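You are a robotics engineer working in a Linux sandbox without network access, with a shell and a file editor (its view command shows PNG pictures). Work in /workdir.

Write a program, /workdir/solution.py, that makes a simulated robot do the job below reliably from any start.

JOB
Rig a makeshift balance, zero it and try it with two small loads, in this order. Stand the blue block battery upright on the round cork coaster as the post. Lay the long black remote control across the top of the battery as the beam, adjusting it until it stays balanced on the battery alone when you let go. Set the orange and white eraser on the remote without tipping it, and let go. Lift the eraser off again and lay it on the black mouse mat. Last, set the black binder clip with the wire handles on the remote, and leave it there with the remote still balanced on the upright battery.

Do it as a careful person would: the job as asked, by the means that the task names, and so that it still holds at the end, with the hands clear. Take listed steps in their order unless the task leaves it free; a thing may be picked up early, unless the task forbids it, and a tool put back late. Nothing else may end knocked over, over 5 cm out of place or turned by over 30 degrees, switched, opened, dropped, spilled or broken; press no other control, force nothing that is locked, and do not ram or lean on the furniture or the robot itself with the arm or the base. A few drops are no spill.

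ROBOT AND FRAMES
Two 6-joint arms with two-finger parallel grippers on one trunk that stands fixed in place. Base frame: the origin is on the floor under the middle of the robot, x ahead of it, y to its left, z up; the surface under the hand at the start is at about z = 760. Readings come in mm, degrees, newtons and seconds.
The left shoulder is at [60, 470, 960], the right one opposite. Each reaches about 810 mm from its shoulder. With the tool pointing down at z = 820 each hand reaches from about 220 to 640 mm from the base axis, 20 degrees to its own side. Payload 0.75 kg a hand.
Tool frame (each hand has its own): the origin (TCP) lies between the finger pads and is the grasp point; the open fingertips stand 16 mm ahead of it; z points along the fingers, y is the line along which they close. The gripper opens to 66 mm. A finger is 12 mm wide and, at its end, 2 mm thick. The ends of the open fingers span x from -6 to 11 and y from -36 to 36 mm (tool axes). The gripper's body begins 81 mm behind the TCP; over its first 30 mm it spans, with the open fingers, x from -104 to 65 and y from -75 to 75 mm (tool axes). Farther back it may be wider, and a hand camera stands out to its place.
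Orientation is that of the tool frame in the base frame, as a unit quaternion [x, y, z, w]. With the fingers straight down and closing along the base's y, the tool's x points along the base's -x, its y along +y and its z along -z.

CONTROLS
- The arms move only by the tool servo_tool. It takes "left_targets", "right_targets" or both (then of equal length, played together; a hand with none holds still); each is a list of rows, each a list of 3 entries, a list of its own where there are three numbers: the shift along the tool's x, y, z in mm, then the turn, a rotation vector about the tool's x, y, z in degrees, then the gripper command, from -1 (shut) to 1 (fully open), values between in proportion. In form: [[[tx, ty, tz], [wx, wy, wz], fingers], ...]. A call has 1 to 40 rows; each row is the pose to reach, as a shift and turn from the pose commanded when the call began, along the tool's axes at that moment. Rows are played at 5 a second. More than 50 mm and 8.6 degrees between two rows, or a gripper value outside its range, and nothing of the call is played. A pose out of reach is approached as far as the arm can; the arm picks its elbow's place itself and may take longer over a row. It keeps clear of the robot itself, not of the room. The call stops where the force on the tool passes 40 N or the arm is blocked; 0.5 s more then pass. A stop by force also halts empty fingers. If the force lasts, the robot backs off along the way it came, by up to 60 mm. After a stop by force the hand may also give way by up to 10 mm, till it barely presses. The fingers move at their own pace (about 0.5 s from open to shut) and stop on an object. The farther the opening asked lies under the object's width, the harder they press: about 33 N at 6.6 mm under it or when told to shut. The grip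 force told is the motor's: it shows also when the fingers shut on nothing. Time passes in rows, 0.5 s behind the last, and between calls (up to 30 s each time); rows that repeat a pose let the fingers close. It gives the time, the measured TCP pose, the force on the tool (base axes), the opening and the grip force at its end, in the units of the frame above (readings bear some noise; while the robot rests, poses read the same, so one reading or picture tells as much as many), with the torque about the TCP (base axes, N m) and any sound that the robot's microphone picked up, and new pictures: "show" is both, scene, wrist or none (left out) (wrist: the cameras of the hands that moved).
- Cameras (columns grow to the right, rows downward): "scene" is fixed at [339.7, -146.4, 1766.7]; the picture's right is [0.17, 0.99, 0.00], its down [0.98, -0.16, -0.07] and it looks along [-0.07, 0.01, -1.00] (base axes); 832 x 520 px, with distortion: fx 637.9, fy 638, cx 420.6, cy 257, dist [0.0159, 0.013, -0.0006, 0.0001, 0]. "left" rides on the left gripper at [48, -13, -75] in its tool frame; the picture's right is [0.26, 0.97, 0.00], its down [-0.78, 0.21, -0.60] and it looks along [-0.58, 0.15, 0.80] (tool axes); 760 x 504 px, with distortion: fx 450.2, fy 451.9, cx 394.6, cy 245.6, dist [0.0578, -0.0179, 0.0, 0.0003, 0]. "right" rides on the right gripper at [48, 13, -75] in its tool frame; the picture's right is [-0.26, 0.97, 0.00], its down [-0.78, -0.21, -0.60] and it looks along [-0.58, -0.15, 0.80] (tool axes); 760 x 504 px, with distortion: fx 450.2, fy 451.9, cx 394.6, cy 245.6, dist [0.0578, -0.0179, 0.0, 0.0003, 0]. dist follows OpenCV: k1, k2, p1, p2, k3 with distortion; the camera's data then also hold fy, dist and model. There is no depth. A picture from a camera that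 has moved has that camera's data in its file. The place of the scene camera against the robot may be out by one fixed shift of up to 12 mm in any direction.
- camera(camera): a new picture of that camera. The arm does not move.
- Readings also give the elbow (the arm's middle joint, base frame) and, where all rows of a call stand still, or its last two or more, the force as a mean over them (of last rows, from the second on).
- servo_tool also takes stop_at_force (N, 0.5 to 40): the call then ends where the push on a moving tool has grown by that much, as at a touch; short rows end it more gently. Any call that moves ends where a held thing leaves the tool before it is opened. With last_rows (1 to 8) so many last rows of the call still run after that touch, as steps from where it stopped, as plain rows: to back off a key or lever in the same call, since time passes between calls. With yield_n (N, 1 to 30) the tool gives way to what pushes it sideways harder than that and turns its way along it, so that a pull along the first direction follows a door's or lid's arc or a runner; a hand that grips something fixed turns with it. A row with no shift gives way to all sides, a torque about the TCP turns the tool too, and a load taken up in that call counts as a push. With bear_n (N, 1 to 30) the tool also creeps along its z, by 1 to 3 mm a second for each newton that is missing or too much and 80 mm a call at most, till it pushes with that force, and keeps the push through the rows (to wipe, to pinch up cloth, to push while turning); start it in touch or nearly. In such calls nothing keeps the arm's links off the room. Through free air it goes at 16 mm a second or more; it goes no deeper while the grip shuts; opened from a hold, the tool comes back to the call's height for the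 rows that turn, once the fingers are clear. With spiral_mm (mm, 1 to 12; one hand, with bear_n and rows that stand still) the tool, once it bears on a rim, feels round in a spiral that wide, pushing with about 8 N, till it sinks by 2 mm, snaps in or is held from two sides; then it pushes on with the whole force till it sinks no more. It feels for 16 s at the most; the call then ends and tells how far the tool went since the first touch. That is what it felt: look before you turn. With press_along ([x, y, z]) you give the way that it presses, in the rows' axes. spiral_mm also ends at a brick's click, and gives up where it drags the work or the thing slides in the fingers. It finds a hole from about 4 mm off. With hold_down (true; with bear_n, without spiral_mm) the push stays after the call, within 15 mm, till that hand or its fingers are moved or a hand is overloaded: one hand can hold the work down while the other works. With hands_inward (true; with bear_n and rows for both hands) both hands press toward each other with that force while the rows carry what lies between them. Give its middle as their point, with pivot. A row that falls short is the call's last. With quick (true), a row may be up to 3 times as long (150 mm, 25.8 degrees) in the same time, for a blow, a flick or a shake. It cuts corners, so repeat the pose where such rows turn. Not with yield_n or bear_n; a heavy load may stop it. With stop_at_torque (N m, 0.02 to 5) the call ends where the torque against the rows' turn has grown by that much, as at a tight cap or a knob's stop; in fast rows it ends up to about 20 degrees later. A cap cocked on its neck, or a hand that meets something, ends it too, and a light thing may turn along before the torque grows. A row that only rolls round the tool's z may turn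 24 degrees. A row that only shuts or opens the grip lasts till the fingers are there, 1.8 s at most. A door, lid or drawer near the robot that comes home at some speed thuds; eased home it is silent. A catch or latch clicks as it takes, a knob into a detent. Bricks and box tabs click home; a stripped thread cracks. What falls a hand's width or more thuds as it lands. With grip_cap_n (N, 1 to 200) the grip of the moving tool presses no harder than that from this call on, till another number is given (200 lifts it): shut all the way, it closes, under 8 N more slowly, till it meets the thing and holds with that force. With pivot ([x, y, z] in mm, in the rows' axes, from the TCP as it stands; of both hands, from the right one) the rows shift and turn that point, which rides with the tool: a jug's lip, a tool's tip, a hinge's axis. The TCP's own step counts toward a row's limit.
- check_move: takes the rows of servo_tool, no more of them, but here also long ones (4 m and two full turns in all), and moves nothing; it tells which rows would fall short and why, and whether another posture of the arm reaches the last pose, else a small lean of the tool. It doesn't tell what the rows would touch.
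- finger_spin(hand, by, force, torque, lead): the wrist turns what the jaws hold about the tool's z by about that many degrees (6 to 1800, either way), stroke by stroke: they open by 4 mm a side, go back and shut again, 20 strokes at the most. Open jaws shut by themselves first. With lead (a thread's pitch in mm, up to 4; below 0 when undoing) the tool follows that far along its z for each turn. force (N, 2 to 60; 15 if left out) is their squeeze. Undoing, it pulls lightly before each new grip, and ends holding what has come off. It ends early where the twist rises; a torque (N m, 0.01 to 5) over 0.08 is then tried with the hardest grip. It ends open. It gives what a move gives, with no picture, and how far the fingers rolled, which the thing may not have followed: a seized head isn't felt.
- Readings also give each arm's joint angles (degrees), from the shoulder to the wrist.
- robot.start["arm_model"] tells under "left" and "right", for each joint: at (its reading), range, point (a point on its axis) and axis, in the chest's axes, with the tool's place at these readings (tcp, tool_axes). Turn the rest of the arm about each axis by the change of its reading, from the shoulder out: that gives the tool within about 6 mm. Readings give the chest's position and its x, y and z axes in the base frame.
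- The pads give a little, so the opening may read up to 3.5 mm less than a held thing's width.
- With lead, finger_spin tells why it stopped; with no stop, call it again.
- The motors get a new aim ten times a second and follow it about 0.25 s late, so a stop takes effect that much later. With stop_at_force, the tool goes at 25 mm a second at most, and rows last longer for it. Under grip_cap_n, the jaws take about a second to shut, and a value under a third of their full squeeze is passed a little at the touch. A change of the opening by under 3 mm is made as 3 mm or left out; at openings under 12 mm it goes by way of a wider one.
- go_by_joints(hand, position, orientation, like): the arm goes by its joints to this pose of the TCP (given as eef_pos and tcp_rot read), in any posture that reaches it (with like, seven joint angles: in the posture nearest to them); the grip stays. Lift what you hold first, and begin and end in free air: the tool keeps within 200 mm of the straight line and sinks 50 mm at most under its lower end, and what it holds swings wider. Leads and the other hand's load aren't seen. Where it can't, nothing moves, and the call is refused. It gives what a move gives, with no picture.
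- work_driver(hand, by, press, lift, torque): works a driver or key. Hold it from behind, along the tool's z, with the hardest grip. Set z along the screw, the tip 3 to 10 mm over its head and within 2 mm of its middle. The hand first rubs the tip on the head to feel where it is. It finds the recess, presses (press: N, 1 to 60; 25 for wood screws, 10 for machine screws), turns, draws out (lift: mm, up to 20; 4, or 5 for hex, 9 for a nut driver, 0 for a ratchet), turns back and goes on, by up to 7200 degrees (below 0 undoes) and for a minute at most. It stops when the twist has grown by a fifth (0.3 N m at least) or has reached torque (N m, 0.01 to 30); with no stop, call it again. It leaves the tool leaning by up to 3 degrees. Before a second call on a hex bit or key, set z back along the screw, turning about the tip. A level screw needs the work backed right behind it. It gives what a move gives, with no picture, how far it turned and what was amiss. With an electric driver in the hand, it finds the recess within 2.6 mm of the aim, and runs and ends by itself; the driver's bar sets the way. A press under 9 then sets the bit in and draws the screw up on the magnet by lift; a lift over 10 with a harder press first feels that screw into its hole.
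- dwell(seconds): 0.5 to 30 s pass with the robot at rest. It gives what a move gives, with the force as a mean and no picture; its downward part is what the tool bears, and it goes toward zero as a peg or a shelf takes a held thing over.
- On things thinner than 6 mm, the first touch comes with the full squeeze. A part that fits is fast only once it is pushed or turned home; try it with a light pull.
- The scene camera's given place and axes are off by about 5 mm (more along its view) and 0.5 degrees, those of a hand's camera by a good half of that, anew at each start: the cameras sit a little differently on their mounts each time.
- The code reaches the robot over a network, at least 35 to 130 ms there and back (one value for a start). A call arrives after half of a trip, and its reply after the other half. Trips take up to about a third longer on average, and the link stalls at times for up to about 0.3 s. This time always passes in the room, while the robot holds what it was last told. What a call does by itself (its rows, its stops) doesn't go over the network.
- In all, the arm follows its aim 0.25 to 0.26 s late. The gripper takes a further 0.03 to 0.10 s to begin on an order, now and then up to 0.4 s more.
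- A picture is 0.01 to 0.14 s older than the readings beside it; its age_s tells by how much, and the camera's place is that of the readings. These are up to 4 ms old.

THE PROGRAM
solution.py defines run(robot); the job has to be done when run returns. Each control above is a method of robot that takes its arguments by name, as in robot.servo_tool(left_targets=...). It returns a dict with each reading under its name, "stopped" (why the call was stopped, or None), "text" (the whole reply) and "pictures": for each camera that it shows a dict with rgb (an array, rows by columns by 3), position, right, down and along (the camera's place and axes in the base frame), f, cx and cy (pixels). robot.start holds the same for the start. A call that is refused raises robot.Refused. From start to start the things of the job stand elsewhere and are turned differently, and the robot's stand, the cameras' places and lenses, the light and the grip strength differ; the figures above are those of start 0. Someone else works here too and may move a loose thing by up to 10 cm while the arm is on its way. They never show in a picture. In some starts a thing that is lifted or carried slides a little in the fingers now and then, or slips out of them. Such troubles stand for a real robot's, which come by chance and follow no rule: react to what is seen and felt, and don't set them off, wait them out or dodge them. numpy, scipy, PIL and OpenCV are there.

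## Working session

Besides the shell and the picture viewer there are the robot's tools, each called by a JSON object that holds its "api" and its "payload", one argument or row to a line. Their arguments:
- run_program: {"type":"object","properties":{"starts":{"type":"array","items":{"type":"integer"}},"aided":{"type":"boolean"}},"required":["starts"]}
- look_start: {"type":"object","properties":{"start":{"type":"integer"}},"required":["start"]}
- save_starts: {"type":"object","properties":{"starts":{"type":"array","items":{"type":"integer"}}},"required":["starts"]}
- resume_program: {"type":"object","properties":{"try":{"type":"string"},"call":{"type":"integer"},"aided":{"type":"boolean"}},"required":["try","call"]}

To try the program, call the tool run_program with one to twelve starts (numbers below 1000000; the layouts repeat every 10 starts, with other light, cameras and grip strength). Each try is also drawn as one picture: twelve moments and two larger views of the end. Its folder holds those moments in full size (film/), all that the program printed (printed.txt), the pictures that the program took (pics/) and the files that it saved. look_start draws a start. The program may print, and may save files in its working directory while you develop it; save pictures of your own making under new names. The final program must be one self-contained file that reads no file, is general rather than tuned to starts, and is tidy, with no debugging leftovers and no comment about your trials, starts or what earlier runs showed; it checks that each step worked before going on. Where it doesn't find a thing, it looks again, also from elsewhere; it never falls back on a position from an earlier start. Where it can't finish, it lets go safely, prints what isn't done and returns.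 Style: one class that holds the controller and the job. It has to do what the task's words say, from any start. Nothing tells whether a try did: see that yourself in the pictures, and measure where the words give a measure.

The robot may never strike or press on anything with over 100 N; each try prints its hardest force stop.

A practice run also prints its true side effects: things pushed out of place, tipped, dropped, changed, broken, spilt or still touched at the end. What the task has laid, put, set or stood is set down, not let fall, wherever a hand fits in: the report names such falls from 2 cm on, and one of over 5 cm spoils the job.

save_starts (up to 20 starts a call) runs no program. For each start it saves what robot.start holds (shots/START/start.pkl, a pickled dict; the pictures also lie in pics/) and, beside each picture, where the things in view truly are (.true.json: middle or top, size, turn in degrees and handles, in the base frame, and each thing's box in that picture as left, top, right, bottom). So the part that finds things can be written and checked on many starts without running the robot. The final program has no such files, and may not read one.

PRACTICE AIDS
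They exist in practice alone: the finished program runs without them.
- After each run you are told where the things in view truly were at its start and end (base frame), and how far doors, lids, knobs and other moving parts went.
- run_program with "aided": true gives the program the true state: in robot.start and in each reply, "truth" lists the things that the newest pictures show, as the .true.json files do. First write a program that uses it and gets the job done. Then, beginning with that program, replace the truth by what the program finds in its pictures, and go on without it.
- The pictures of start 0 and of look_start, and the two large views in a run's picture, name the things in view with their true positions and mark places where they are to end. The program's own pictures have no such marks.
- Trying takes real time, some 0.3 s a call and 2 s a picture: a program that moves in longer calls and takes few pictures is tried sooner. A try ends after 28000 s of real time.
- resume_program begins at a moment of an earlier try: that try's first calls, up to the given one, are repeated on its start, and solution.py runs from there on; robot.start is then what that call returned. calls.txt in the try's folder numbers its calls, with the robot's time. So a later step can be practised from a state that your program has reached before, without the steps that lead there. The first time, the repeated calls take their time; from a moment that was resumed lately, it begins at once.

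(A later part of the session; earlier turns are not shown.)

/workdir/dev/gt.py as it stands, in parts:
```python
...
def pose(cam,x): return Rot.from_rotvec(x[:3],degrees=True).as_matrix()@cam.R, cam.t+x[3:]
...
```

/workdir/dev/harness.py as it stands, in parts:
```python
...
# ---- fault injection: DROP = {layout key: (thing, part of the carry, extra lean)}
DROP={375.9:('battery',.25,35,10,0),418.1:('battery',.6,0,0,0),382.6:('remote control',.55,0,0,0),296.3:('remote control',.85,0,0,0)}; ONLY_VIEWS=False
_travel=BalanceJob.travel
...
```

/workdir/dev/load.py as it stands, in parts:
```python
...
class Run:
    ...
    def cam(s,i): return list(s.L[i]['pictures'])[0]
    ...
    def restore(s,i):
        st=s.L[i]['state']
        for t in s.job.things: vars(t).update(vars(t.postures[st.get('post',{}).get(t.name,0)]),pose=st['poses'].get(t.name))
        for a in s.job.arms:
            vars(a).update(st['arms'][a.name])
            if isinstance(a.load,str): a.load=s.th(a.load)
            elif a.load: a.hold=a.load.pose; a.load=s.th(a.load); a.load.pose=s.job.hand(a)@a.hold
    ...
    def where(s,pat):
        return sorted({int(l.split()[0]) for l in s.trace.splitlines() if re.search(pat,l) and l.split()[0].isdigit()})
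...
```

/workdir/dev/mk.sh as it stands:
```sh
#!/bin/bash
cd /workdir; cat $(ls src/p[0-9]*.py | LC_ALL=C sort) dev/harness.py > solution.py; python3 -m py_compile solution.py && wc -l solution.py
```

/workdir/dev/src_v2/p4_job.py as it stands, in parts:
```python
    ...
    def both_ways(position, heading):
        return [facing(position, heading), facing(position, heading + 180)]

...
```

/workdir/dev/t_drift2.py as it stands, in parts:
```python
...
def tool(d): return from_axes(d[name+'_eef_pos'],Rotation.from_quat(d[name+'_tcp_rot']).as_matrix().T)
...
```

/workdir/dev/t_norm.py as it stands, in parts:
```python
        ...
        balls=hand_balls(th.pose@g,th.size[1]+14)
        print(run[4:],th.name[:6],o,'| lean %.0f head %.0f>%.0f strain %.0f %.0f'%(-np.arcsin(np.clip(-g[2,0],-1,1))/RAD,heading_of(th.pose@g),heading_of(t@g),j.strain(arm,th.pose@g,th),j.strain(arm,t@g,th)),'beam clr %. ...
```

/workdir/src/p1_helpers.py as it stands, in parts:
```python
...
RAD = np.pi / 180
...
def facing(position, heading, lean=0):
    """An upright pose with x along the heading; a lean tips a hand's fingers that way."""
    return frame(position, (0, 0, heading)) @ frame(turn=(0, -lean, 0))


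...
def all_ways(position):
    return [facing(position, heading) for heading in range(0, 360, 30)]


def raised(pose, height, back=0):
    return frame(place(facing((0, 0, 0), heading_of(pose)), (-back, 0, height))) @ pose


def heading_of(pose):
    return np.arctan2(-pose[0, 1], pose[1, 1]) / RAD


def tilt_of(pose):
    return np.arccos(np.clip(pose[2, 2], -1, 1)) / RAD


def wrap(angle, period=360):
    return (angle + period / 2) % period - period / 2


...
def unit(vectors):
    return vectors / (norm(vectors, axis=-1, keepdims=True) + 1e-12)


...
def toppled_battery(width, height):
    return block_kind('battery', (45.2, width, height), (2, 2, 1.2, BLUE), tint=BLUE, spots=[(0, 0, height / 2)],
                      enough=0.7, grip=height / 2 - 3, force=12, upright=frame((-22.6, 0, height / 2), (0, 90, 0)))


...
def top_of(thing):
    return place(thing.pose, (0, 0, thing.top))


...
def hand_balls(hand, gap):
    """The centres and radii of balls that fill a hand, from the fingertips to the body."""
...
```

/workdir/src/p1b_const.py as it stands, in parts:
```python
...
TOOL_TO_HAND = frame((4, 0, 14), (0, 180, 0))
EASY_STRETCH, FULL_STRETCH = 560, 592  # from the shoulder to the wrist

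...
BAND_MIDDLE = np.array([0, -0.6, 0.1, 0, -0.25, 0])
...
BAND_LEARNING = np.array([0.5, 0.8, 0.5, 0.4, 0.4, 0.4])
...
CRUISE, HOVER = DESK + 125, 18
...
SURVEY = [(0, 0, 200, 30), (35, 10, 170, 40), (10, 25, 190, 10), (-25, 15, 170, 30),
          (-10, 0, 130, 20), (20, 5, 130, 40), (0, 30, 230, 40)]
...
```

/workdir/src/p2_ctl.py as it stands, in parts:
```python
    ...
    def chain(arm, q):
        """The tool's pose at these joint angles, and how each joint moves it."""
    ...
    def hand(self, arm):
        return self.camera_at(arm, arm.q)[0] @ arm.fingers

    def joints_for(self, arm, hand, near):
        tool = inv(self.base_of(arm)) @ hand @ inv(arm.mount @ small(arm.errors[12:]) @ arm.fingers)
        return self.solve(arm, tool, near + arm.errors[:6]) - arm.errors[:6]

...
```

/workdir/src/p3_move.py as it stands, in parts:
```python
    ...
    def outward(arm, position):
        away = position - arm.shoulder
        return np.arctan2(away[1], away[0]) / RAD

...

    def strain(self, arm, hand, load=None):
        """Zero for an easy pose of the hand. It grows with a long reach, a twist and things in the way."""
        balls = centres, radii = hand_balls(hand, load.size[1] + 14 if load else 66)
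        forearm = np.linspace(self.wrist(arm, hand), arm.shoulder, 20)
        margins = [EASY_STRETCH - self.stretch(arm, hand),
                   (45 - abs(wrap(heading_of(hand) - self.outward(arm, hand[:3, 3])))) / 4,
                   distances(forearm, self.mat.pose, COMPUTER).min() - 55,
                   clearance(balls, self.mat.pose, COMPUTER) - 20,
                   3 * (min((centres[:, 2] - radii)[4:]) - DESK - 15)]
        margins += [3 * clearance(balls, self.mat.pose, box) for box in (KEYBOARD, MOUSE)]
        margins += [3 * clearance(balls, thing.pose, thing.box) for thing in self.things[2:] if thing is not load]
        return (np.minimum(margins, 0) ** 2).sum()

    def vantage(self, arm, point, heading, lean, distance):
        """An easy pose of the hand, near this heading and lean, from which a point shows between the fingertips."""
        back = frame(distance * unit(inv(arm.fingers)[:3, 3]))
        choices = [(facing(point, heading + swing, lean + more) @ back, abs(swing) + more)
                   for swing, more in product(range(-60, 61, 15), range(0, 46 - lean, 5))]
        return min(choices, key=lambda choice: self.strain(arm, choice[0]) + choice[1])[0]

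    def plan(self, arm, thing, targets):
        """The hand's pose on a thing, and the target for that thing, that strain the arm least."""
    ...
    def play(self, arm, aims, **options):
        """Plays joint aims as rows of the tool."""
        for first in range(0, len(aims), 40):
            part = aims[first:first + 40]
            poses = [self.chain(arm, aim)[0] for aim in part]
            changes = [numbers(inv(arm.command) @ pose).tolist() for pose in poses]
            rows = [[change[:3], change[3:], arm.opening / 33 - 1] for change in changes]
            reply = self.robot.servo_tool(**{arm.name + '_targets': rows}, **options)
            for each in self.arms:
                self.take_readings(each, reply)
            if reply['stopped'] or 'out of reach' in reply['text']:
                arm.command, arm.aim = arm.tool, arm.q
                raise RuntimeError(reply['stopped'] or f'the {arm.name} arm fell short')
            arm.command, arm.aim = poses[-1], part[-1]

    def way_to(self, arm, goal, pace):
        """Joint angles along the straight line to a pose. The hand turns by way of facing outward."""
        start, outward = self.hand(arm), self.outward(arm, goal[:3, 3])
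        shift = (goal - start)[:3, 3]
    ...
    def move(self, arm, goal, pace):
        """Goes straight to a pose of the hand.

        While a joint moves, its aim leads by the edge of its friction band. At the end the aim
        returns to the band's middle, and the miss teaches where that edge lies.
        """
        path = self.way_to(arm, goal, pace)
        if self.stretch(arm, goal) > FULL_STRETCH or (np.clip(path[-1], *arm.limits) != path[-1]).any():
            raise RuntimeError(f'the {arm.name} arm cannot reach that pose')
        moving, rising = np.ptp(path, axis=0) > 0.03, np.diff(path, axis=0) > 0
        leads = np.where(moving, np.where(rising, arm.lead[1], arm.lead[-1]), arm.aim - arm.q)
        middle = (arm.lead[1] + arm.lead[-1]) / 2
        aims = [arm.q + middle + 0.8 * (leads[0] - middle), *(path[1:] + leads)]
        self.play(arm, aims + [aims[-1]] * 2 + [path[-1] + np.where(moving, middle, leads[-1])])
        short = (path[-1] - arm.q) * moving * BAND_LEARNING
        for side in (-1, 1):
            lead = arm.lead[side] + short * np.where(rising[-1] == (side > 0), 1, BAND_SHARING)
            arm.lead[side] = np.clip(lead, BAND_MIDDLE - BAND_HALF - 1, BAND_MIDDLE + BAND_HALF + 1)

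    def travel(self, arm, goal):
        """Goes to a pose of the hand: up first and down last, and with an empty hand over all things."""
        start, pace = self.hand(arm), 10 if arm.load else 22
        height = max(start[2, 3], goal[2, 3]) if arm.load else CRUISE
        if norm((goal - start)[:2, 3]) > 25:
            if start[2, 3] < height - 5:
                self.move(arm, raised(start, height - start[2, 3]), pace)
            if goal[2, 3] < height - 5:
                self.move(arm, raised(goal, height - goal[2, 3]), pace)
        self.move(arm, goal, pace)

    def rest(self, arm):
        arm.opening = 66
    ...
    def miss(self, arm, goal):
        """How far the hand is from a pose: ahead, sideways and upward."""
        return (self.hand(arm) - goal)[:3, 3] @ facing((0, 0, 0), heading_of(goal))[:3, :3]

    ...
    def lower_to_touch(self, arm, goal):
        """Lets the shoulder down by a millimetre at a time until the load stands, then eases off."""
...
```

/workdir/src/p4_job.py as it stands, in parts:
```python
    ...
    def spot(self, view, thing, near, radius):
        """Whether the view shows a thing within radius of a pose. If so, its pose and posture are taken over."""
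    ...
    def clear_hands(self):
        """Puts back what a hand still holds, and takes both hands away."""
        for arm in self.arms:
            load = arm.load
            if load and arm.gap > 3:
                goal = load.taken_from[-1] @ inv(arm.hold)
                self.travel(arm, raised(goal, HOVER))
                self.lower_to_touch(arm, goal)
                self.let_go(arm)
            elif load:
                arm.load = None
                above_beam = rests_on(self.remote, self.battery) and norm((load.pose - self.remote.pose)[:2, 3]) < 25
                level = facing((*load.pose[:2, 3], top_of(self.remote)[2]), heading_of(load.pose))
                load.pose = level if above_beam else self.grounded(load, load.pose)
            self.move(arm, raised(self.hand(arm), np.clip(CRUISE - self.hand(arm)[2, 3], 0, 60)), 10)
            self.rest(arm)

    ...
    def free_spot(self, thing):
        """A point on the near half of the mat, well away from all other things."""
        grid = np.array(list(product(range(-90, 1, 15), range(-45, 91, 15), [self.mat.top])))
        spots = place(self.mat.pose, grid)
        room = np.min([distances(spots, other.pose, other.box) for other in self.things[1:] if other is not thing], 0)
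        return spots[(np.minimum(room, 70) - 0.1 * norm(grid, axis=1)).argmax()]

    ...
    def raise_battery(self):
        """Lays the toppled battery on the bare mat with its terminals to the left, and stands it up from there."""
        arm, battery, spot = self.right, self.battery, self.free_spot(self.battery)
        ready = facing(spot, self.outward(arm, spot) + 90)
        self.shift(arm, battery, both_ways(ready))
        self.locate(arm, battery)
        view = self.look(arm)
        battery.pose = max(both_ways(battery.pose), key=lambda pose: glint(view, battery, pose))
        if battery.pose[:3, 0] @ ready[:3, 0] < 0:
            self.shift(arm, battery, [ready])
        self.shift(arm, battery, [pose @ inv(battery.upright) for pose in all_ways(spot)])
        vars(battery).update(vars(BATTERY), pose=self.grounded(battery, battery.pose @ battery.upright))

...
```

```bash
cd /workdir && python3 - <<'E'
import re
def sub(f,a,b):
    s=open(f).read(); assert s.count(a)==1,(f,a,s.count(a)); open(f,'w').write(s.replace(a,b))
f='src/p3_move.py'
sub(f,'''    def strain(self, arm, hand, load=None):
        """Zero for an easy pose of the hand. It grows with a long reach, a twist and things in the way."""
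        balls = centres, radii = hand_balls(hand, load.size[1] + 14 if load else 66)
        forearm = np.linspace(self.wrist(arm, hand), arm.shoulder, 20)
        margins = [EASY_STRETCH - self.stretch(arm, hand),
''','''    def bend(self, arm, hand):
        """The angle between forearm and fingers: in all, and downward."""
        wrist, stretch = self.wrist(arm, hand), self.stretch(arm, hand)
        rise = np.arcsin((wrist - arm.shoulder)[2] / stretch) - np.arccos(min(stretch / ARM_LENGTH, 1))
        along, _, up = hand[:3, 2] @ facing(wrist, self.outward(arm, wrist), rise / RAD)[:3, :3]
        return np.arccos(-along) / RAD, np.arcsin(up) / RAD

    def strain(self, arm, hand, load=None):
        """Zero for an easy pose of the hand. It grows with a long reach, an awkward wrist and things in the way."""
        balls = centres, radii = hand_balls(hand, load.size[1] + 14 if load else 66)
        forearm = np.linspace(self.wrist(arm, hand), arm.shoulder, 20)
        bend, downward = self.bend(arm, hand)
        margins = [EASY_STRETCH - self.stretch(arm, hand), 2 * (bend - 20), 2 * (115 - bend), 2 * downward,
''')
sub(f,'''        choices = [(facing(point, heading + swing, lean + more) @ back, abs(swing) + more)
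                   for swing, more in product(range(-60, 61, 15), range(0, 46 - lean, 5))]''',
'''        choices = [(facing(point, heading + swing, other) @ back, abs(swing) + abs(other - lean))
                   for swing, other in product(range(-60, 61, 15), range(0, 46, 5))]''')
sub(f,'''        """Plays joint aims as rows of the tool."""''','''        """Plays joint aims as rows of the tool. Gives whether all were within reach."""''')
sub(f,'''                arm.command, arm.aim = arm.tool, arm.q
                raise RuntimeError(reply['stopped'] or f'the {arm.name} arm fell short')
            arm.command, arm.aim = poses[-1], part[-1]
''','''                arm.command, arm.aim = arm.tool, arm.q
                if reply['stopped']:
                    raise RuntimeError(reply['stopped'])
                return False
            arm.command, arm.aim = poses[-1], part[-1]
        return True
''')
sub(f,'''        self.play(arm, aims + [aims[-1]] * 2 + [path[-1] + np.where(moving, middle, leads[-1])])
        short = (path[-1] - arm.q) * moving * BAND_LEARNING
''','''        reached = self.play(arm, aims + [aims[-1]] * 2 + [path[-1] + np.where(moving, middle, leads[-1])])
        if norm(self.miss(arm, goal)) > 30:
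            raise RuntimeError(f'the {arm.name} arm fell short')
        short = (path[-1] - arm.q) * moving * reached * BAND_LEARNING
''')
sub(f,'''    def travel(self, arm, goal):''','''    def follow_drift(self, arm):
        """Rows are relative, so the command drifts. In free air that shows as a shift of the bands."""
        shift = (arm.lead[1] + arm.lead[-1]) / 2 - BAND_MIDDLE
        drift = shift - np.clip(shift, -0.6, 0.6)
        arm.lead = {side: lead - drift for side, lead in arm.lead.items()}
        arm.aim = arm.aim - drift
        arm.command = self.chain(arm, arm.aim)[0]

    def travel(self, arm, goal):''')
sub(f,'''                self.move(arm, raised(goal, height - goal[2, 3]), pace)
        self.move(arm, goal, pace)
''','''                self.move(arm, raised(goal, height - goal[2, 3]), pace)
            self.follow_drift(arm)
        self.move(arm, goal, pace)
''')
sub('src/p1b_const.py',"EASY_STRETCH, FULL_STRETCH = 560, 592  #","EASY_STRETCH, FULL_STRETCH, ARM_LENGTH = 560, 592, 606  #")
sub('src/p1_helpers.py',"enough=0.7, grip=height / 2 - 3","enough=0.62, grip=height / 2 - 3")
sub('src/p4_job.py','''                self.travel(arm, raised(goal, HOVER))
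                self.lower_to_touch(arm, goal)
''','''                for height in (HOVER, 8):
                    self.travel(arm, raised(goal, height))
                self.lower_to_touch(arm, goal)
''')
E
cd dev && cat > t_b.py <<'E'
from load import *
for run in sys.argv[1:]:
    R=Run(run); j=R.job; E=[]
    for i in R.after:
        if R.cam(i)=='scene': continue
        R.restore(i); a=getattr(j,R.cam(i)); b,d=j.bend(a,j.hand(a)); q=a.q+a.errors[:6]
        E.append((b-abs(q[4]),d-np.degrees(np.arcsin(np.sin(q[4]*RAD)*np.cos(q[3]*RAD)))))
    print(run,np.abs(E).max(0))
    R.restore(R.after[0])
    for arm,side in ((j.left,-1),(j.right,1)):
        point=j.coaster.pose[:3,3]; inward=unit(top_of(j.mat)-point); o=''
        for swing,lean,distance,shift in SURVEY:
            h=j.outward(arm,point)+side*swing; g=j.vantage(arm,point+shift*inward,h,lean,distance)
            o+=' | %d,%d>%.0f,%.0f s%.0f b%.0f'%(side*swing,lean,wrap(heading_of(g)-j.outward(arm,point)),tilt_of(g),j.strain(arm,g),j.bend(arm,g)[0])
        print('  ',arm.name,o)
E
python3 t_b.py 016_start11{1,2,3,4,7,8}
```

```text
016_start111 [ 0.90  0.93]
   left  | 0,0>0,5 s0 b80 | -35,10>-35,10 s0 b71 | -10,25>-10,25 s0 b35 | 25,15>25,15 s0 b63 | 10,0>10,5 s0 b76 | -20,5>-20,10 s0 b67 | 0,30>0,30 s0 b28
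   right  | 0,0>0,0 s0 b81 | 35,10>35,0 s1 b78 | 10,25>10,25 s0 b32 | -25,15>-25,15 s0 b54 | -10,0>-10,0 s0 b78 | 20,5>20,5 s0 b65 | 0,30>-15,30 s0 b31
016_start112 [ 1.69  1.82]
   left  | 0,0>0,15 s0 b65 | -35,10>-35,20 s0 b64 | -10,25>-10,25 s0 b40 | 25,15>25,20 s0 b64 | 10,0>10,20 s0 b55 | -20,5>-20,20 s0 b57 | 0,30>0,30 s0 b31
   right  | 0,0>0,0 s0 b83 | 35,10>35,10 s0 b63 | 10,25>10,25 s0 b33 | -25,15>-25,15 s0 b56 | -10,0>-10,0 s0 b79 | 20,5>20,5 s0 b66 | 0,30>0,30 s0 b23
016_start113 [ 0.95  0.94]
   left  | 0,0>0,10 s0 b75 | -35,10>-35,15 s0 b69 | -10,25>-10,25 s0 b38 | 25,15>25,20 s0 b61 | 10,0>10,15 s0 b62 | -20,5>-20,15 s0 b64 | 0,30>0,30 s0 b31
   right  | 0,0>0,0 s0 b78 | 35,10>35,5 s0 b67 | 10,25>10,25 s0 b31 | -25,15>-25,15 s0 b52 | -10,0>-10,0 s0 b73 | 20,5>20,5 s0 b61 | 0,30>0,30 s0 b23
016_start114 [ 1.09  1.04]
   left  | 0,0>0,5 s0 b79 | -35,10>-35,10 s0 b71 | -10,25>-10,25 s0 b34 | 25,15>25,15 s0 b63 | 10,0>10,5 s0 b76 | -20,5>-20,10 s0 b66 | 0,30>0,30 s0 b26
   right  | 0,0>0,0 s0 b81 | 35,10>35,0 s1 b78 | 10,25>10,25 s0 b32 | -25,15>-25,15 s0 b54 | -10,0>-10,0 s0 b77 | 20,5>20,5 s0 b65 | 0,30>-15,30 s0 b30
016_start117 [ 0.87  0.86]
   left  | 0,0>0,10 s0 b74 | -35,10>-35,15 s0 b68 | -10,25>-10,25 s0 b38 | 25,15>25,15 s0 b70 | 10,0>10,15 s0 b61 | -20,5>-20,15 s0 b62 | 0,30>0,30 s0 b30
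   right  | 0,0>0,0 s0 b88 | 35,10>35,5 s0 b75 | 10,25>10,25 s0 b35 | -25,15>-25,15 s0 b59 | -10,0>-10,5 s0 b74 | 20,5>20,5 s0 b70 | 0,30>0,30 s0 b25
016_start118 [ 1.39  1.40]
   left  | 0,0>0,10 s0 b71 | -35,10>-35,10 s2 b76 | -10,25>-10,25 s0 b36 | 25,15>25,15 s0 b67 | 10,0>10,10 s0 b70 | -20,5>-20,15 s0 b60 | 0,30>0,30 s0 b28
   right  | 0,0>0,0 s0 b86 | 35,10>35,0 s0 b83 | 10,25>10,25 s0 b34 | -25,15>-25,15 s0 b57 | -10,0>-10,5 s0 b72 | 20,5>20,5 s0 b69 | 0,30>0,30 s0 b23
```

```bash
cd /workdir/dev && sed -i "s/ok=j.spot(v,th,old,110); o=.*/ok=j.spot(v,th,old,110)/; s/'beam clr/'bend %.0f %.0f > %.0f %.0f'%(*j.bend(arm,th.pose@g),*j.bend(arm,t@g)),'stretch %.0f'%j.stretch(arm,t@g),'beam clr/" t_norm.py && cat > t_raise.py <<'E'
from load import *
for run in sys.argv[1:]:
    R=Run(run); j=R.job; R.restore(R.where('plan battery')[0]); b=j.battery; arm=j.right
    for k in (1,2):
        vars(b).update(vars(b.postures[k])); spot=j.free_spot(b); b.pose=facing(spot,j.outward(arm,spot)+90)
        g,t=j.plan(arm,b,[p@inv(b.upright) for p in all_ways(spot)])
        h0,h1=b.pose@g,t@g; arm.q=j.joints_for(arm,facing(spot+(0,0,100),45),arm.q)
        arm.q=j.way_to(arm,h0,22)[-1]; P=j.way_to(arm,h1,10)
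        print(run[4:],k,spot.round(),'lean %.0f head %.0f>%.0f strain %.0f %.0f'%(-np.arcsin(-g[2,0])/RAD,heading_of(h0),heading_of(h1),j.strain(arm,h0,b),j.strain(arm,h1,b)),P[0].round(),P[-1].round(),'minbend',P[:,4].min().round(),'step',abs(np.diff(P,axis=0)).max().round(1))
E
(timeout 550 python3 t_norm.py 016_start111 016_start112 016_start113 016_start117 2>&1 | cut -c1-160 > /tmp/n1.txt  &) ; python3 t_raise.py 016_start11{1,2,3,7} | sed 's/\.00//g'; sleep 25; cat /tmp/n1.txt | sed 's/\.00//g'
```

```text
start111 1 [ 419 -119  763] lean -36 head 134>-0 strain 127 0 [ 59  51  73 -38  71 -53] [ 61  37 109 -90  45 140] minbend 12.0 step 8.1
start111 2 [ 419 -119  763] lean -36 head 134>-0 strain 127 0 [ 59  50  74 -38  72 -54] [ 61  37 109 -90  45 140] minbend 12.0 step 8.0
start112 1 [ 477 -184  763] lean -33 head 124>-30 strain 127 24 [ 47  50  72 -32  74 -58] [ 53  44  94 -68  65 134] minbend 21.0 step 5.9
start112 2 [ 477 -184  763] lean -33 head 124>-30 strain 127 24 [ 47  49  72 -32  74 -58] [ 53  44  94 -68  65 134] minbend 21.0 step 5.9
start113 1 [ 424 -185  763] lean -33 head 128>-30 strain 127 33 [ 54  43  87 -39  65 -51] [ 61  42 101 -71  65 141] minbend 17.0 step 6.6
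start113 2 [ 424 -185  763] lean -33 head 128>-30 strain 127 33 [ 54  43  87 -39  66 -51] [ 61  42 101 -71  65 141] minbend 17.0 step 6.5
start117 1 [ 472 -138  763] lean -36 head 129>-0 strain 127 13 [ 52  55  63 -35  76 -60] [ 53  38 105 -92  41 135] minbend 13.0 step 8.1
start117 2 [ 472 -138  763] lean -39 head 129>-0 strain 127 0 [ 53  56  62 -38  78 -58] [ 52  38 104 -87  38 129] minbend 16.0 step 6.4
```

```bash
cd /workdir/dev && sed -i 's/for p in all_ways(spot)/for p in both_ways(b.pose)/' t_raise.py && python3 t_raise.py 016_start11{1,2,3,7} | sed 's/\.00//g'; cat /tmp/n1.txt | sed 's/\.00//g'
```

```text
start111 1 [ 419 -119  763] lean 45 head -46>134 strain 127 130 [ 60  52  73 -45  75 131] [ 61  52  71 -45  78 -50] minbend 37.0 step 3.1
start111 2 [ 419 -119  763] lean 45 head -46>134 strain 127 130 [ 60  52  73 -45  76 130] [ 61  52  71 -45  78 -50] minbend 38.0 step 3.1
start112 1 [ 477 -184  763] lean 45 head -56>124 strain 127 130 [ 49  52  73 -42  78 128] [ 50  53  69 -41  82 -53] minbend 41.0 step 3.1
start112 2 [ 477 -184  763] lean 45 head -56>124 strain 127 130 [ 49  51  73 -42  78 128] [ 50  53  69 -41  82 -53] minbend 41.0 step 3.1
start113 1 [ 424 -185  763] lean 45 head -52>128 strain 127 129 [ 57  47  85 -48  73 135] [ 57  46  85 -48  75 -45] minbend 34.0 step 3.4
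start113 2 [ 424 -185  763] lean 45 head -52>128 strain 127 129 [ 57  46  85 -48  73 135] [ 57  46  85 -48  75 -45] minbend 34.0 step 3.4
start117 1 [ 472 -138  763] lean 45 head -51>129 strain 127 129 [ 54  57  62 -43  80 124] [ 55  57  61 -43  82 -57] minbend 42.0 step 2.9
start117 2 [ 472 -138  763] lean 45 head -51>129 strain 127 129 [ 54  57  62 -43  80 123] [ 55  57  61 -43  82 -57] minbend 42.0 step 2.9
start111 batter  | lean 15 head 0>38 strain 0 0 bend 44 42 > 54 54 stretch 544 beam clr 210 [428  -7 769] 0.1s
start111 remote  | lean 15 head -85>-52 strain 0 0 bend 23 21 > 59 59 stretch 556 beam clr 4 [429  -6 817] 0.1s
start111 remote  | lean 15 head -85>-53 strain 0 0 bend 22 20 > 59 59 stretch 556 beam clr 4 [429  -7 817] 0.1s
start111 eraser  | lean 15 head 90>37 strain 0 0 bend 45 44 > 60 60 stretch 551 beam clr 15 [431  -6 834] 0.1s
start111 eraser  | lean 15 head 37>-0 strain 0 0 bend 61 61 > 43 41 stretch 467 beam clr 5 [ 419 -119  763] 0.5s
start111 binder  | lean 18 head 90>37 strain 0 0 bend 31 28 > 62 62 stretch 552 beam clr 81 [427  -9 834] 0.1s
start112 batter  | lean 15 head 0>39 strain 0 0 bend 43 42 > 53 53 stretch 544 beam clr 224 [486 -56 769] 0.1s
start112 remote  | lean 36 head -86>-51 strain 0 0 bend 27 2 > 34 34 stretch 555 beam clr 3 [486 -56 818] 0.1s
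start112 remote  | lean 36 head -85>-50 strain 0 0 bend 27 2 > 34 34 stretch 554 beam clr 3 [487 -53 817] 0.1s
start112 eraser  | lean 15 head 91>39 strain 0 0 bend 46 44 > 60 60 stretch 554 beam clr 14 [488 -52 834] 0.1s
start112 eraser  | lean 15 head 39>-0 strain 0 0 bend 61 61 > 41 39 stretch 465 beam clr 5 [ 477 -184  763] 0.4s
start112 binder  | lean 18 head 91>40 strain 1 0 bend 36 32 > 62 62 stretch 555 beam clr 81 [484 -56 834] 0.1s
start113 batter  | lean 15 head 1>35 strain 0 0 bend 39 37 > 47 47 stretch 508 beam clr 189 [433 -58 769] 0.1s
start113 remote  | lean 24 head -77>-55 strain 104 62 bend 15 11 > 52 52 stretch 568 beam clr 4 [435 -58 817] 0.1s
start113 remote  | lean 24 head -76>-54 strain 92 38 bend 15 12 > 51 51 stretch 566 beam clr 4 [435 -56 817] 0.1s
start113 eraser  | lean 15 head 91>36 strain 0 0 bend 40 39 > 53 53 stretch 516 beam clr 15 [437 -58 834] 0.1s
start113 eraser  | lean 15 head 36>-0 strain 0 0 bend 54 54 > 36 35 stretch 423 beam clr 5 [ 424 -185  763] 0.4s
start113 binder  | lean 15 head 91>36 strain 0 0 bend 32 29 > 60 60 stretch 528 beam clr 76 [433 -60 834] 0.1s
start117 batter  | lean 21 head 0>41 strain 0 0 bend 42 38 > 49 48 stretch 552 beam clr 193 [483 -12 769] 0.1s
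start117 remote  | lean 24 head -82>-49 strain 0 1 bend 22 15 > 50 50 stretch 561 beam clr 4 [483 -11 817] 0.1s
start117 remote  | lean 24 head -85>-49 strain 0 0 bend 25 17 > 50 50 stretch 559 beam clr 4 [483  -9 818] 0.1s
start117 eraser  | lean 21 head 90>41 strain 0 0 bend 44 41 > 55 55 stretch 559 beam clr 15 [484 -10 835] 0.1s
start117 eraser  | lean 24 head 41>-0 strain 0 0 bend 50 50 > 37 32 stretch 467 beam clr 4 [ 472 -138  763] 0.4s
start117 binder  | lean 24 head 90>41 strain 45 0 bend 33 27 > 57 57 stretch 561 beam clr 89 [480 -13 834] 0.1s
```

```bash
cd /workdir && python3 - <<'E'
def sub(f,a,b):
    s=open(f).read(); assert s.count(a)==1,(f,a,s.count(a)); open(f,'w').write(s.replace(a,b))
sub('src/p4_job.py',"for pose in all_ways(spot)])","for pose in both_ways(ready)])")
sub('dev/harness.py',"296.3:('remote control',.85,0,0,0)}","296.3:('remote control',.85,0,0,0),300.0:('eraser',.82,0,0,0),297.7:('binder clip',.55,0,0,0)}")
E
dev/mk.sh
```

```text
1281 solution.py
```

{"api": "run_program", "payload": {
  "starts": [111,114,117,118],
  "aided": true
}}

```text
start 111: the program ran to its end; ended at 801 s after 380 calls; force stops 0; side effects: none; picture: runs/020_start111/film.png
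truly, at the start (base frame, mm): block battery middle [410.0, -130.0, 787.0], turned -90.0 degrees; coaster middle [430.0, -10.0, 766.0], turned -90.0 degrees; remote control middle [274.0, 205.0, 769.0], turned 5.0 degrees; eraser middle [330.0, 0.0, 769.0], turned -90.0 degrees; mouse mat middle [421.0, -93.0, 761.0], turned -91.0 degrees; binder clip middle [330.0, -110.0, 771.0], turned 0.0 degrees; computer glass door middle [549.0, -281.0, 996.0], turned to 0.0 degrees (shut 0.0, open 48.0); back thumb button middle [489.0, -157.0, 784.0], slid to -0.0 (shut 0.0, open 1.0); forward thumb button middle [488.0, -141.0, 784.0], slid to -0.0 (shut 0.0, open 1.0); left mouse button middle [502.0, -119.0, 789.0], slid to -0.0 (shut 0.0, open 1.0); number pad dot key middle [360.0, 116.0, 785.0], slid to -0.0 (shut 0.0, open 4.0); number pad enter key middle [370.0, 97.0, 786.0], slid to -0.0 (shut 0.0, open 4.0); number pad three key middle [379.0, 116.0, 786.0], slid to -0.0 (shut 0.0, open 4.0); number pad zero key middle [360.0, 145.0, 785.0], slid to -0.0 (shut 0.0, open 4.0); number pad two key middle [379.0, 135.0, 786.0], slid to -0.0 (shut 0.0, open 4.0); number pad six key middle [398.0, 116.0, 787.0], slid to -0.0 (shut 0.0, open 4.0)
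truly, at the end (base frame, mm): block battery middle [432.0, -10.0, 793.0], turned 125.0 degrees; coaster middle [430.0, -10.0, 766.0], turned -90.0 degrees; remote control middle [431.0, -9.0, 826.0], turned 35.0 degrees; eraser middle [422.0, -124.0, 769.0], turned 179.0 degrees; mouse mat middle [422.0, -92.0, 761.0], turned -91.0 degrees; binder clip middle [440.0, -3.0, 841.0], turned -55.0 degrees; second alt key middle [358.0, 314.0, 785.0], slid to -0.0 (shut 0.0, open 4.0); fn key middle [358.0, 290.0, 785.0], slid to -0.0 (shut 0.0, open 4.0); menu key middle [359.0, 266.0, 785.0], slid to -0.0 (shut 0.0, open 4.0); dot key middle [377.0, 312.0, 786.0], slid to -0.0 (shut 0.0, open 4.0); slash key middle [377.0, 292.0, 786.0], slid to -0.0 (shut 0.0, open 4.0); comma key middle [377.0, 331.0, 786.0], slid to -0.0 (shut 0.0, open 4.0); second ctrl key middle [359.0, 242.0, 785.0], slid to -0.0 (shut 0.0, open 4.0); m key middle [377.0, 350.0, 786.0], slid to -0.0 (shut 0.0, open 4.0); second shift key middle [378.0, 257.0, 786.0], slid to -0.0 (shut 0.0, open 4.0); space key middle [358.0, 385.0, 785.0], slid to -0.0 (shut 0.0, open 4.0)
truly, parts that move: computer glass door turns from 0 (shut) to 48 (open) degrees: 0 at the start, 0 to 0 on the way, 0 at the end; back thumb button slides from 0 (shut) to 1 (open) mm: -0 at the start, -0 to -0 on the way, -0 at the end; forward thumb button slides from 0 (shut) to 1 (open) mm: -0 at the start, -0 to -0 on the way, -0 at the end; left mouse button slides from 0 (shut) to 1 (open) mm: -0 at the start, -0 to -0 on the way, -0 at the end; number pad dot key slides from 0 (shut) to 4 (open) mm: -0 at the start, -0 to -0 on the way, -0 at the end; number pad enter key slides from 0 (shut) to 4 (open) mm: -0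 at the start, -0 to -0 on the way, -0 at the end; number pad three key slides from 0 (shut) to 4 (open) mm: -0 at the start, -0 to -0 on the way, -0 at the end; number pad zero key slides from 0 (shut) to 4 (open) mm: -0 at the start, -0 to -0 on the way, -0 at the end
key 375.9
Setback: injected drop
The job is done.
calls 381 pictures 78 real 716 s events 6

start 114: the program ran to its end; ended at 2993 s after 799 calls; force stops 0; side effects: none; picture: runs/020_start114/film.png
truly, at the start (base frame, mm): block battery middle [410.0, -130.0, 787.0], turned -90.0 degrees; coaster middle [430.0, -10.0, 766.0], turned -90.0 degrees; remote control middle [279.0, 190.0, 769.0], turned -172.0 degrees; eraser middle [330.0, 0.0, 769.0], turned -90.0 degrees; mouse mat middle [421.0, -93.0, 761.0], turned -91.0 degrees; binder clip middle [330.0, -110.0, 771.0], turned 0.0 degrees; number pad enter key middle [370.0, 97.0, 786.0], slid to -0.0 (shut 0.0, open 4.0); number pad dot key middle [360.0, 116.0, 785.0], slid to -0.0 (shut 0.0, open 4.0); number pad three key middle [379.0, 116.0, 786.0], slid to -0.0 (shut 0.0, open 4.0); number pad six key middle [398.0, 116.0, 787.0], slid to -0.0 (shut 0.0, open 4.0); number pad plus key middle [408.0, 97.0, 788.0], slid to -0.0 (shut 0.0, open 4.0); number pad two key middle [379.0, 135.0, 786.0], slid to -0.0 (shut 0.0, open 4.0); number pad zero key middle [360.0, 145.0, 785.0], slid to -0.0 (shut 0.0, open 4.0); number pad five key middle [398.0, 135.0, 787.0], slid to -0.0 (shut 0.0, open 4.0); number pad nine key middle [417.0, 117.0, 788.0], slid to -0.0 (shut 0.0, open 4.0); number pad one key middle [379.0, 154.0, 786.0], slid to -0.0 (shut 0.0, open 4.0)
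truly, at the end (base frame, mm): block battery middle [430.0, -9.0, 793.0], turned -54.0 degrees; coaster middle [430.0, -10.0, 766.0], turned -90.0 degrees; remote control middle [406.0, 26.0, 818.0], turned -149.0 degrees; eraser middle [330.0, 0.0, 769.0], turned -90.0 degrees; mouse mat middle [421.0, -93.0, 761.0], turned -91.0 degrees; binder clip middle [330.0, -110.0, 771.0], turned 0.0 degrees; second alt key middle [358.0, 314.0, 785.0], slid to -0.0 (shut 0.0, open 4.0); fn key middle [358.0, 290.0, 785.0], slid to -0.0 (shut 0.0, open 4.0); menu key middle [359.0, 266.0, 785.0], slid to -0.0 (shut 0.0, open 4.0); dot key middle [377.0, 312.0, 786.0], slid to -0.0 (shut 0.0, open 4.0); slash key middle [377.0, 292.0, 786.0], slid to -0.0 (shut 0.0, open 4.0); comma key middle [377.0, 331.0, 786.0], slid to -0.0 (shut 0.0, open 4.0); second ctrl key middle [359.0, 242.0, 785.0], slid to -0.0 (shut 0.0, open 4.0); m key middle [377.0, 350.0, 786.0], slid to -0.0 (shut 0.0, open 4.0); second shift key middle [378.0, 257.0, 786.0], slid to -0.0 (shut 0.0, open 4.0); space key middle [358.0, 385.0, 785.0], slid to -0.0 (shut 0.0, open 4.0)
truly, parts that move: number pad enter key slides from 0 (shut) to 4 (open) mm: -0 at the start, -0 to -0 on the way, -0 at the end; number pad dot key slides from 0 (shut) to 4 (open) mm: -0 at the start, -0 to -0 on the way, -0 at the end; number pad three key slides from 0 (shut) to 4 (open) mm: -0 at the start, -0 to -0 on the way, -0 at the end; number pad six key slides from 0 (shut) to 4 (open) mm: -0 at the start, -0 to -0 on the way, -0 at the end; number pad plus key slides from 0 (shut) to 4 (open) mm: -0 at the start, -0 to -0 on the way, -0 at the end; number pad two key slides from 0 (shut) to 4 (open) mm: -0 at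 the start, -0 to -0 on the way, -0 at the end; number pad zero key slides from 0 (shut) to 4 (open) mm: -0 at the start, -0 to -0 on the way, -0 at the end; number pad five key slides from 0 (shut) to 4 (open) mm: -0 at the start, -0 to -0 on the way, -0 at the end
key 296.3
Setback: injected drop
Setback: the remote control was not found
Setback: the remote control was not found
Setback: the remote control was not found
Setback: the remote control was not found
Setback: the remote control was not found
Setback: the remote control was not found
Setback: the remote control was not found
Setback: the remote control was not found
Setback: the remote control was not found
Setback: the remote control was not found
Setback: the remote control was not found
Setback: the remote control was not found
Setback: the remote control was not found
Setback: the remote control was not found
Setback: the remote control was not found
Setback: the remote control was not found
Setback: the remote control was not found
Setback: the remote control was not found
Setback: the remote control was not found
Not done: balance the remote on the battery; set the eraser on the remote; lay the eraser on the mouse mat; set the binder clip on the remote.
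calls 800 pictures 333 real 3546 s events 3

start 117: the program ran to its end; ended at 1055 s after 511 calls; force stops 0; side effects: none; picture: runs/020_start117/film.png
truly, at the start (base frame, mm): block battery middle [460.0, -130.0, 787.0], turned -90.0 degrees; coaster middle [480.0, -10.0, 766.0], turned -90.0 degrees; remote control middle [330.0, 177.0, 769.0], turned 5.0 degrees; eraser middle [380.0, 0.0, 769.0], turned -90.0 degrees; mouse mat middle [471.0, -93.0, 761.0], turned -91.0 degrees; binder clip middle [380.0, -110.0, 771.0], turned 0.0 degrees; computer glass door middle [599.0, -281.0, 996.0], turned to 0.0 degrees (shut 0.0, open 48.0); number pad dot key middle [410.0, 116.0, 785.0], slid to -0.0 (shut 0.0, open 4.0); number pad enter key middle [420.0, 97.0, 786.0], slid to -0.0 (shut 0.0, open 4.0); number pad zero key middle [410.0, 145.0, 785.0], slid to -0.0 (shut 0.0, open 4.0); number pad three key middle [429.0, 116.0, 786.0], slid to -0.0 (shut 0.0, open 4.0); back thumb button middle [539.0, -157.0, 784.0], slid to -0.0 (shut 0.0, open 1.0); number pad two key middle [429.0, 135.0, 786.0], slid to -0.0 (shut 0.0, open 4.0); forward thumb button middle [538.0, -141.0, 784.0], slid to -0.0 (shut 0.0, open 1.0); right key middle [409.0, 178.0, 785.0], slid to -0.0 (shut 0.0, open 4.0); number pad one key middle [429.0, 154.0, 786.0], slid to -0.0 (shut 0.0, open 4.0)
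truly, at the end (base frame, mm): block battery middle [479.0, -9.0, 793.0], turned -47.0 degrees; coaster middle [479.0, -9.0, 766.0], turned -91.0 degrees; remote control middle [477.0, -7.0, 826.0], turned 42.0 degrees; eraser middle [471.0, -137.0, 769.0], turned -179.0 degrees; mouse mat middle [470.0, -92.0, 761.0], turned -91.0 degrees; binder clip middle [485.0, -1.0, 841.0], turned -47.0 degrees; second alt key middle [408.0, 314.0, 785.0], slid to -0.0 (shut 0.0, open 4.0); fn key middle [408.0, 290.0, 785.0], slid to -0.0 (shut 0.0, open 4.0); menu key middle [409.0, 266.0, 785.0], slid to -0.0 (shut 0.0, open 4.0); second ctrl key middle [409.0, 242.0, 785.0], slid to -0.0 (shut 0.0, open 4.0); dot key middle [427.0, 311.0, 786.0], slid to -0.0 (shut 0.0, open 4.0); space key middle [408.0, 385.0, 785.0], slid to -0.0 (shut 0.0, open 4.0); slash key middle [427.0, 292.0, 786.0], slid to -0.0 (shut 0.0, open 4.0); comma key middle [427.0, 331.0, 786.0], slid to -0.0 (shut 0.0, open 4.0); m key middle [427.0, 350.0, 786.0], slid to -0.0 (shut 0.0, open 4.0); second shift key middle [428.0, 257.0, 786.0], slid to -0.0 (shut 0.0, open 4.0)
truly, parts that move: computer glass door turns from 0 (shut) to 48 (open) degrees: 0 at the start, 0 to 0 on the way, 0 at the end; number pad dot key slides from 0 (shut) to 4 (open) mm: -0 at the start, -0 to -0 on the way, -0 at the end; number pad enter key slides from 0 (shut) to 4 (open) mm: -0 at the start, -0 to -0 on the way, -0 at the end; number pad zero key slides from 0 (shut) to 4 (open) mm: -0 at the start, -0 to -0 on the way, -0 at the end; number pad three key slides from 0 (shut) to 4 (open) mm: -0 at the start, -0 to -0 on the way, -0 at the end; back thumb button slides from 0 (shut) to 1 (open) mm: -0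 at the start, -0 to -0 on the way, -0 at the end; number pad two key slides from 0 (shut) to 4 (open) mm: -0 at the start, -0 to -0 on the way, -0 at the end; forward thumb button slides from 0 (shut) to 1 (open) mm: -0 at the start, -0 to -0 on the way, -0 at the end
key 300.0
Setback: injected drop
Setback: the remote control is not where it was
The job is done.
calls 512 pictures 100 real 989 s events 11

start 118: the program ran to its end; ended at 1947 s after 965 calls; force stops 3, the hardest at 40 N; side effects: binder clip tipped; key number pad was pressed out of turn; key number pad dot was pressed out of turn; picture: runs/020_start118/film.png
truly, at the start (base frame, mm): block battery middle [460.0, -130.0, 787.0], turned -90.0 degrees; coaster middle [480.0, -10.0, 766.0], turned -90.0 degrees; remote control middle [329.0, 173.0, 769.0], turned -169.0 degrees; eraser middle [380.0, 0.0, 769.0], turned -90.0 degrees; mouse mat middle [471.0, -93.0, 761.0], turned -91.0 degrees; binder clip middle [380.0, -110.0, 771.0], turned 0.0 degrees; computer glass door middle [599.0, -281.0, 996.0], turned to 0.0 degrees (shut 0.0, open 48.0); number pad dot key middle [410.0, 116.0, 785.0], slid to -0.0 (shut 0.0, open 4.0); number pad enter key middle [420.0, 97.0, 786.0], slid to -0.0 (shut 0.0, open 4.0); number pad zero key middle [410.0, 145.0, 785.0], slid to -0.0 (shut 0.0, open 4.0); number pad three key middle [429.0, 116.0, 786.0], slid to -0.0 (shut 0.0, open 4.0); number pad two key middle [429.0, 135.0, 786.0], slid to -0.0 (shut 0.0, open 4.0); number pad six key middle [448.0, 116.0, 787.0], slid to -0.0 (shut 0.0, open 4.0); number pad one key middle [429.0, 154.0, 786.0], slid to -0.0 (shut 0.0, open 4.0); right key middle [409.0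, 178.0, 785.0], slid to -0.0 (shut 0.0, open 4.0); number pad plus key middle [458.0, 97.0, 788.0], slid to -0.0 (shut 0.0, open 4.0)
truly, at the end (base frame, mm): block battery middle [481.0, -8.0, 793.0], turned -49.0 degrees; coaster middle [481.0, -9.0, 766.0], turned -90.0 degrees; remote control middle [383.0, 120.0, 770.0], turned -178.0 degrees; eraser middle [471.0, -137.0, 769.0], turned 180.0 degrees; mouse mat middle [472.0, -93.0, 761.0], turned -91.0 degrees; binder clip middle [445.0, -31.0, 794.0], turned -58.0 degrees; number pad zero key middle [428.0, 142.0, 785.0], slid to -0.0 (shut 0.0, open 4.0); number pad dot key middle [430.0, 114.0, 785.0], slid to -0.0 (shut 0.0, open 4.0); right key middle [426.0, 176.0, 785.0], slid to -0.0 (shut 0.0, open 4.0); number pad two key middle [448.0, 134.0, 786.0], slid to -0.0 (shut 0.0, open 4.0); number pad enter key middle [440.0, 95.0, 786.0], slid to -0.0 (shut 0.0, open 4.0); number pad three key middle [449.0, 115.0, 786.0], slid to -0.0 (shut 0.0, open 4.0); number pad one key middle [446.0, 153.0, 786.0], slid to -0.0 (shut 0.0, open 4.0); down key middle [425.0, 195.0, 785.0], slid to -0.0 (shut 0.0, open 4.0); number pad five key middle [467.0, 135.0, 787.0], slid to -0.0 (shut 0.0, open 4.0); number pad six key middle [468.0, 116.0, 787.0], slid to -0.0 (shut 0.0, open 4.0)
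truly, parts that move: computer glass door turns from 0 (shut) to 48 (open) degrees: 0 at the start, 0 to 0 on the way, 0 at the end; number pad dot key slides from 0 (shut) to 4 (open) mm: -0 at the start, -0 to 4 on the way, -0 at the end; number pad enter key slides from 0 (shut) to 4 (open) mm: -0 at the start, -0 to 0.9 on the way, -0 at the end; number pad zero key slides from 0 (shut) to 4 (open) mm: -0 at the start, -0 to 4 on the way, -0 at the end; number pad three key slides from 0 (shut) to 4 (open) mm: -0 at the start, -0 to -0 on the way, -0 at the end; number pad two key slides from 0 (shut) to 4 (open) mm: -0 at the start, -0 to -0 on the way, -0 at the end; number pad six key slides from 0 (shut) to 4 (open) mm: -0 at the start, -0 to -0 on the way, -0 at the end; number pad one key slides from 0 (shut) to 4 (open) mm: -0 at the start, -0 to -0 on the way, -0 at the end
key 297.7
Setback: stopped in row 24 (left hand): the held thing left the tool; the commanded pose is now the measured one
Setback: injected drop
Setback: the binder clip is not where it was
Setback: the binder clip is not where it was
Setback: stopped in row 19 (left hand): the held thing left the tool; the commanded pose is now the measured one
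Setback: stopped in row 1 (left hand): the force on the tool passed its limit at 40 N (the readings are from after the stop); the commanded pose is now the measured one
Setback: something holds the left hand up
Setback: the left arm fell short
Setback: stopped in row 11 (left hand): the held thing left the tool; the commanded pose is now the measured one
Setback: something holds the left hand up
Setback: stopped in row 7 (left hand): the force on the tool passed its limit at 40 N (the readings are from after the stop); the commanded pose is now the measured one
Setback: stopped in row 1 (left hand): the force on the tool passed its limit at 40 N (the readings are from after the stop); the commanded pose is now the measured one
Setback: something holds the left hand up
The hands could not be taken away: the left arm fell short
Not done: balance the remote on the battery; set the eraser on the remote; lay the eraser on the mouse mat; set the binder clip on the remote.
calls 966 pictures 149 real 2003 s events 48
```

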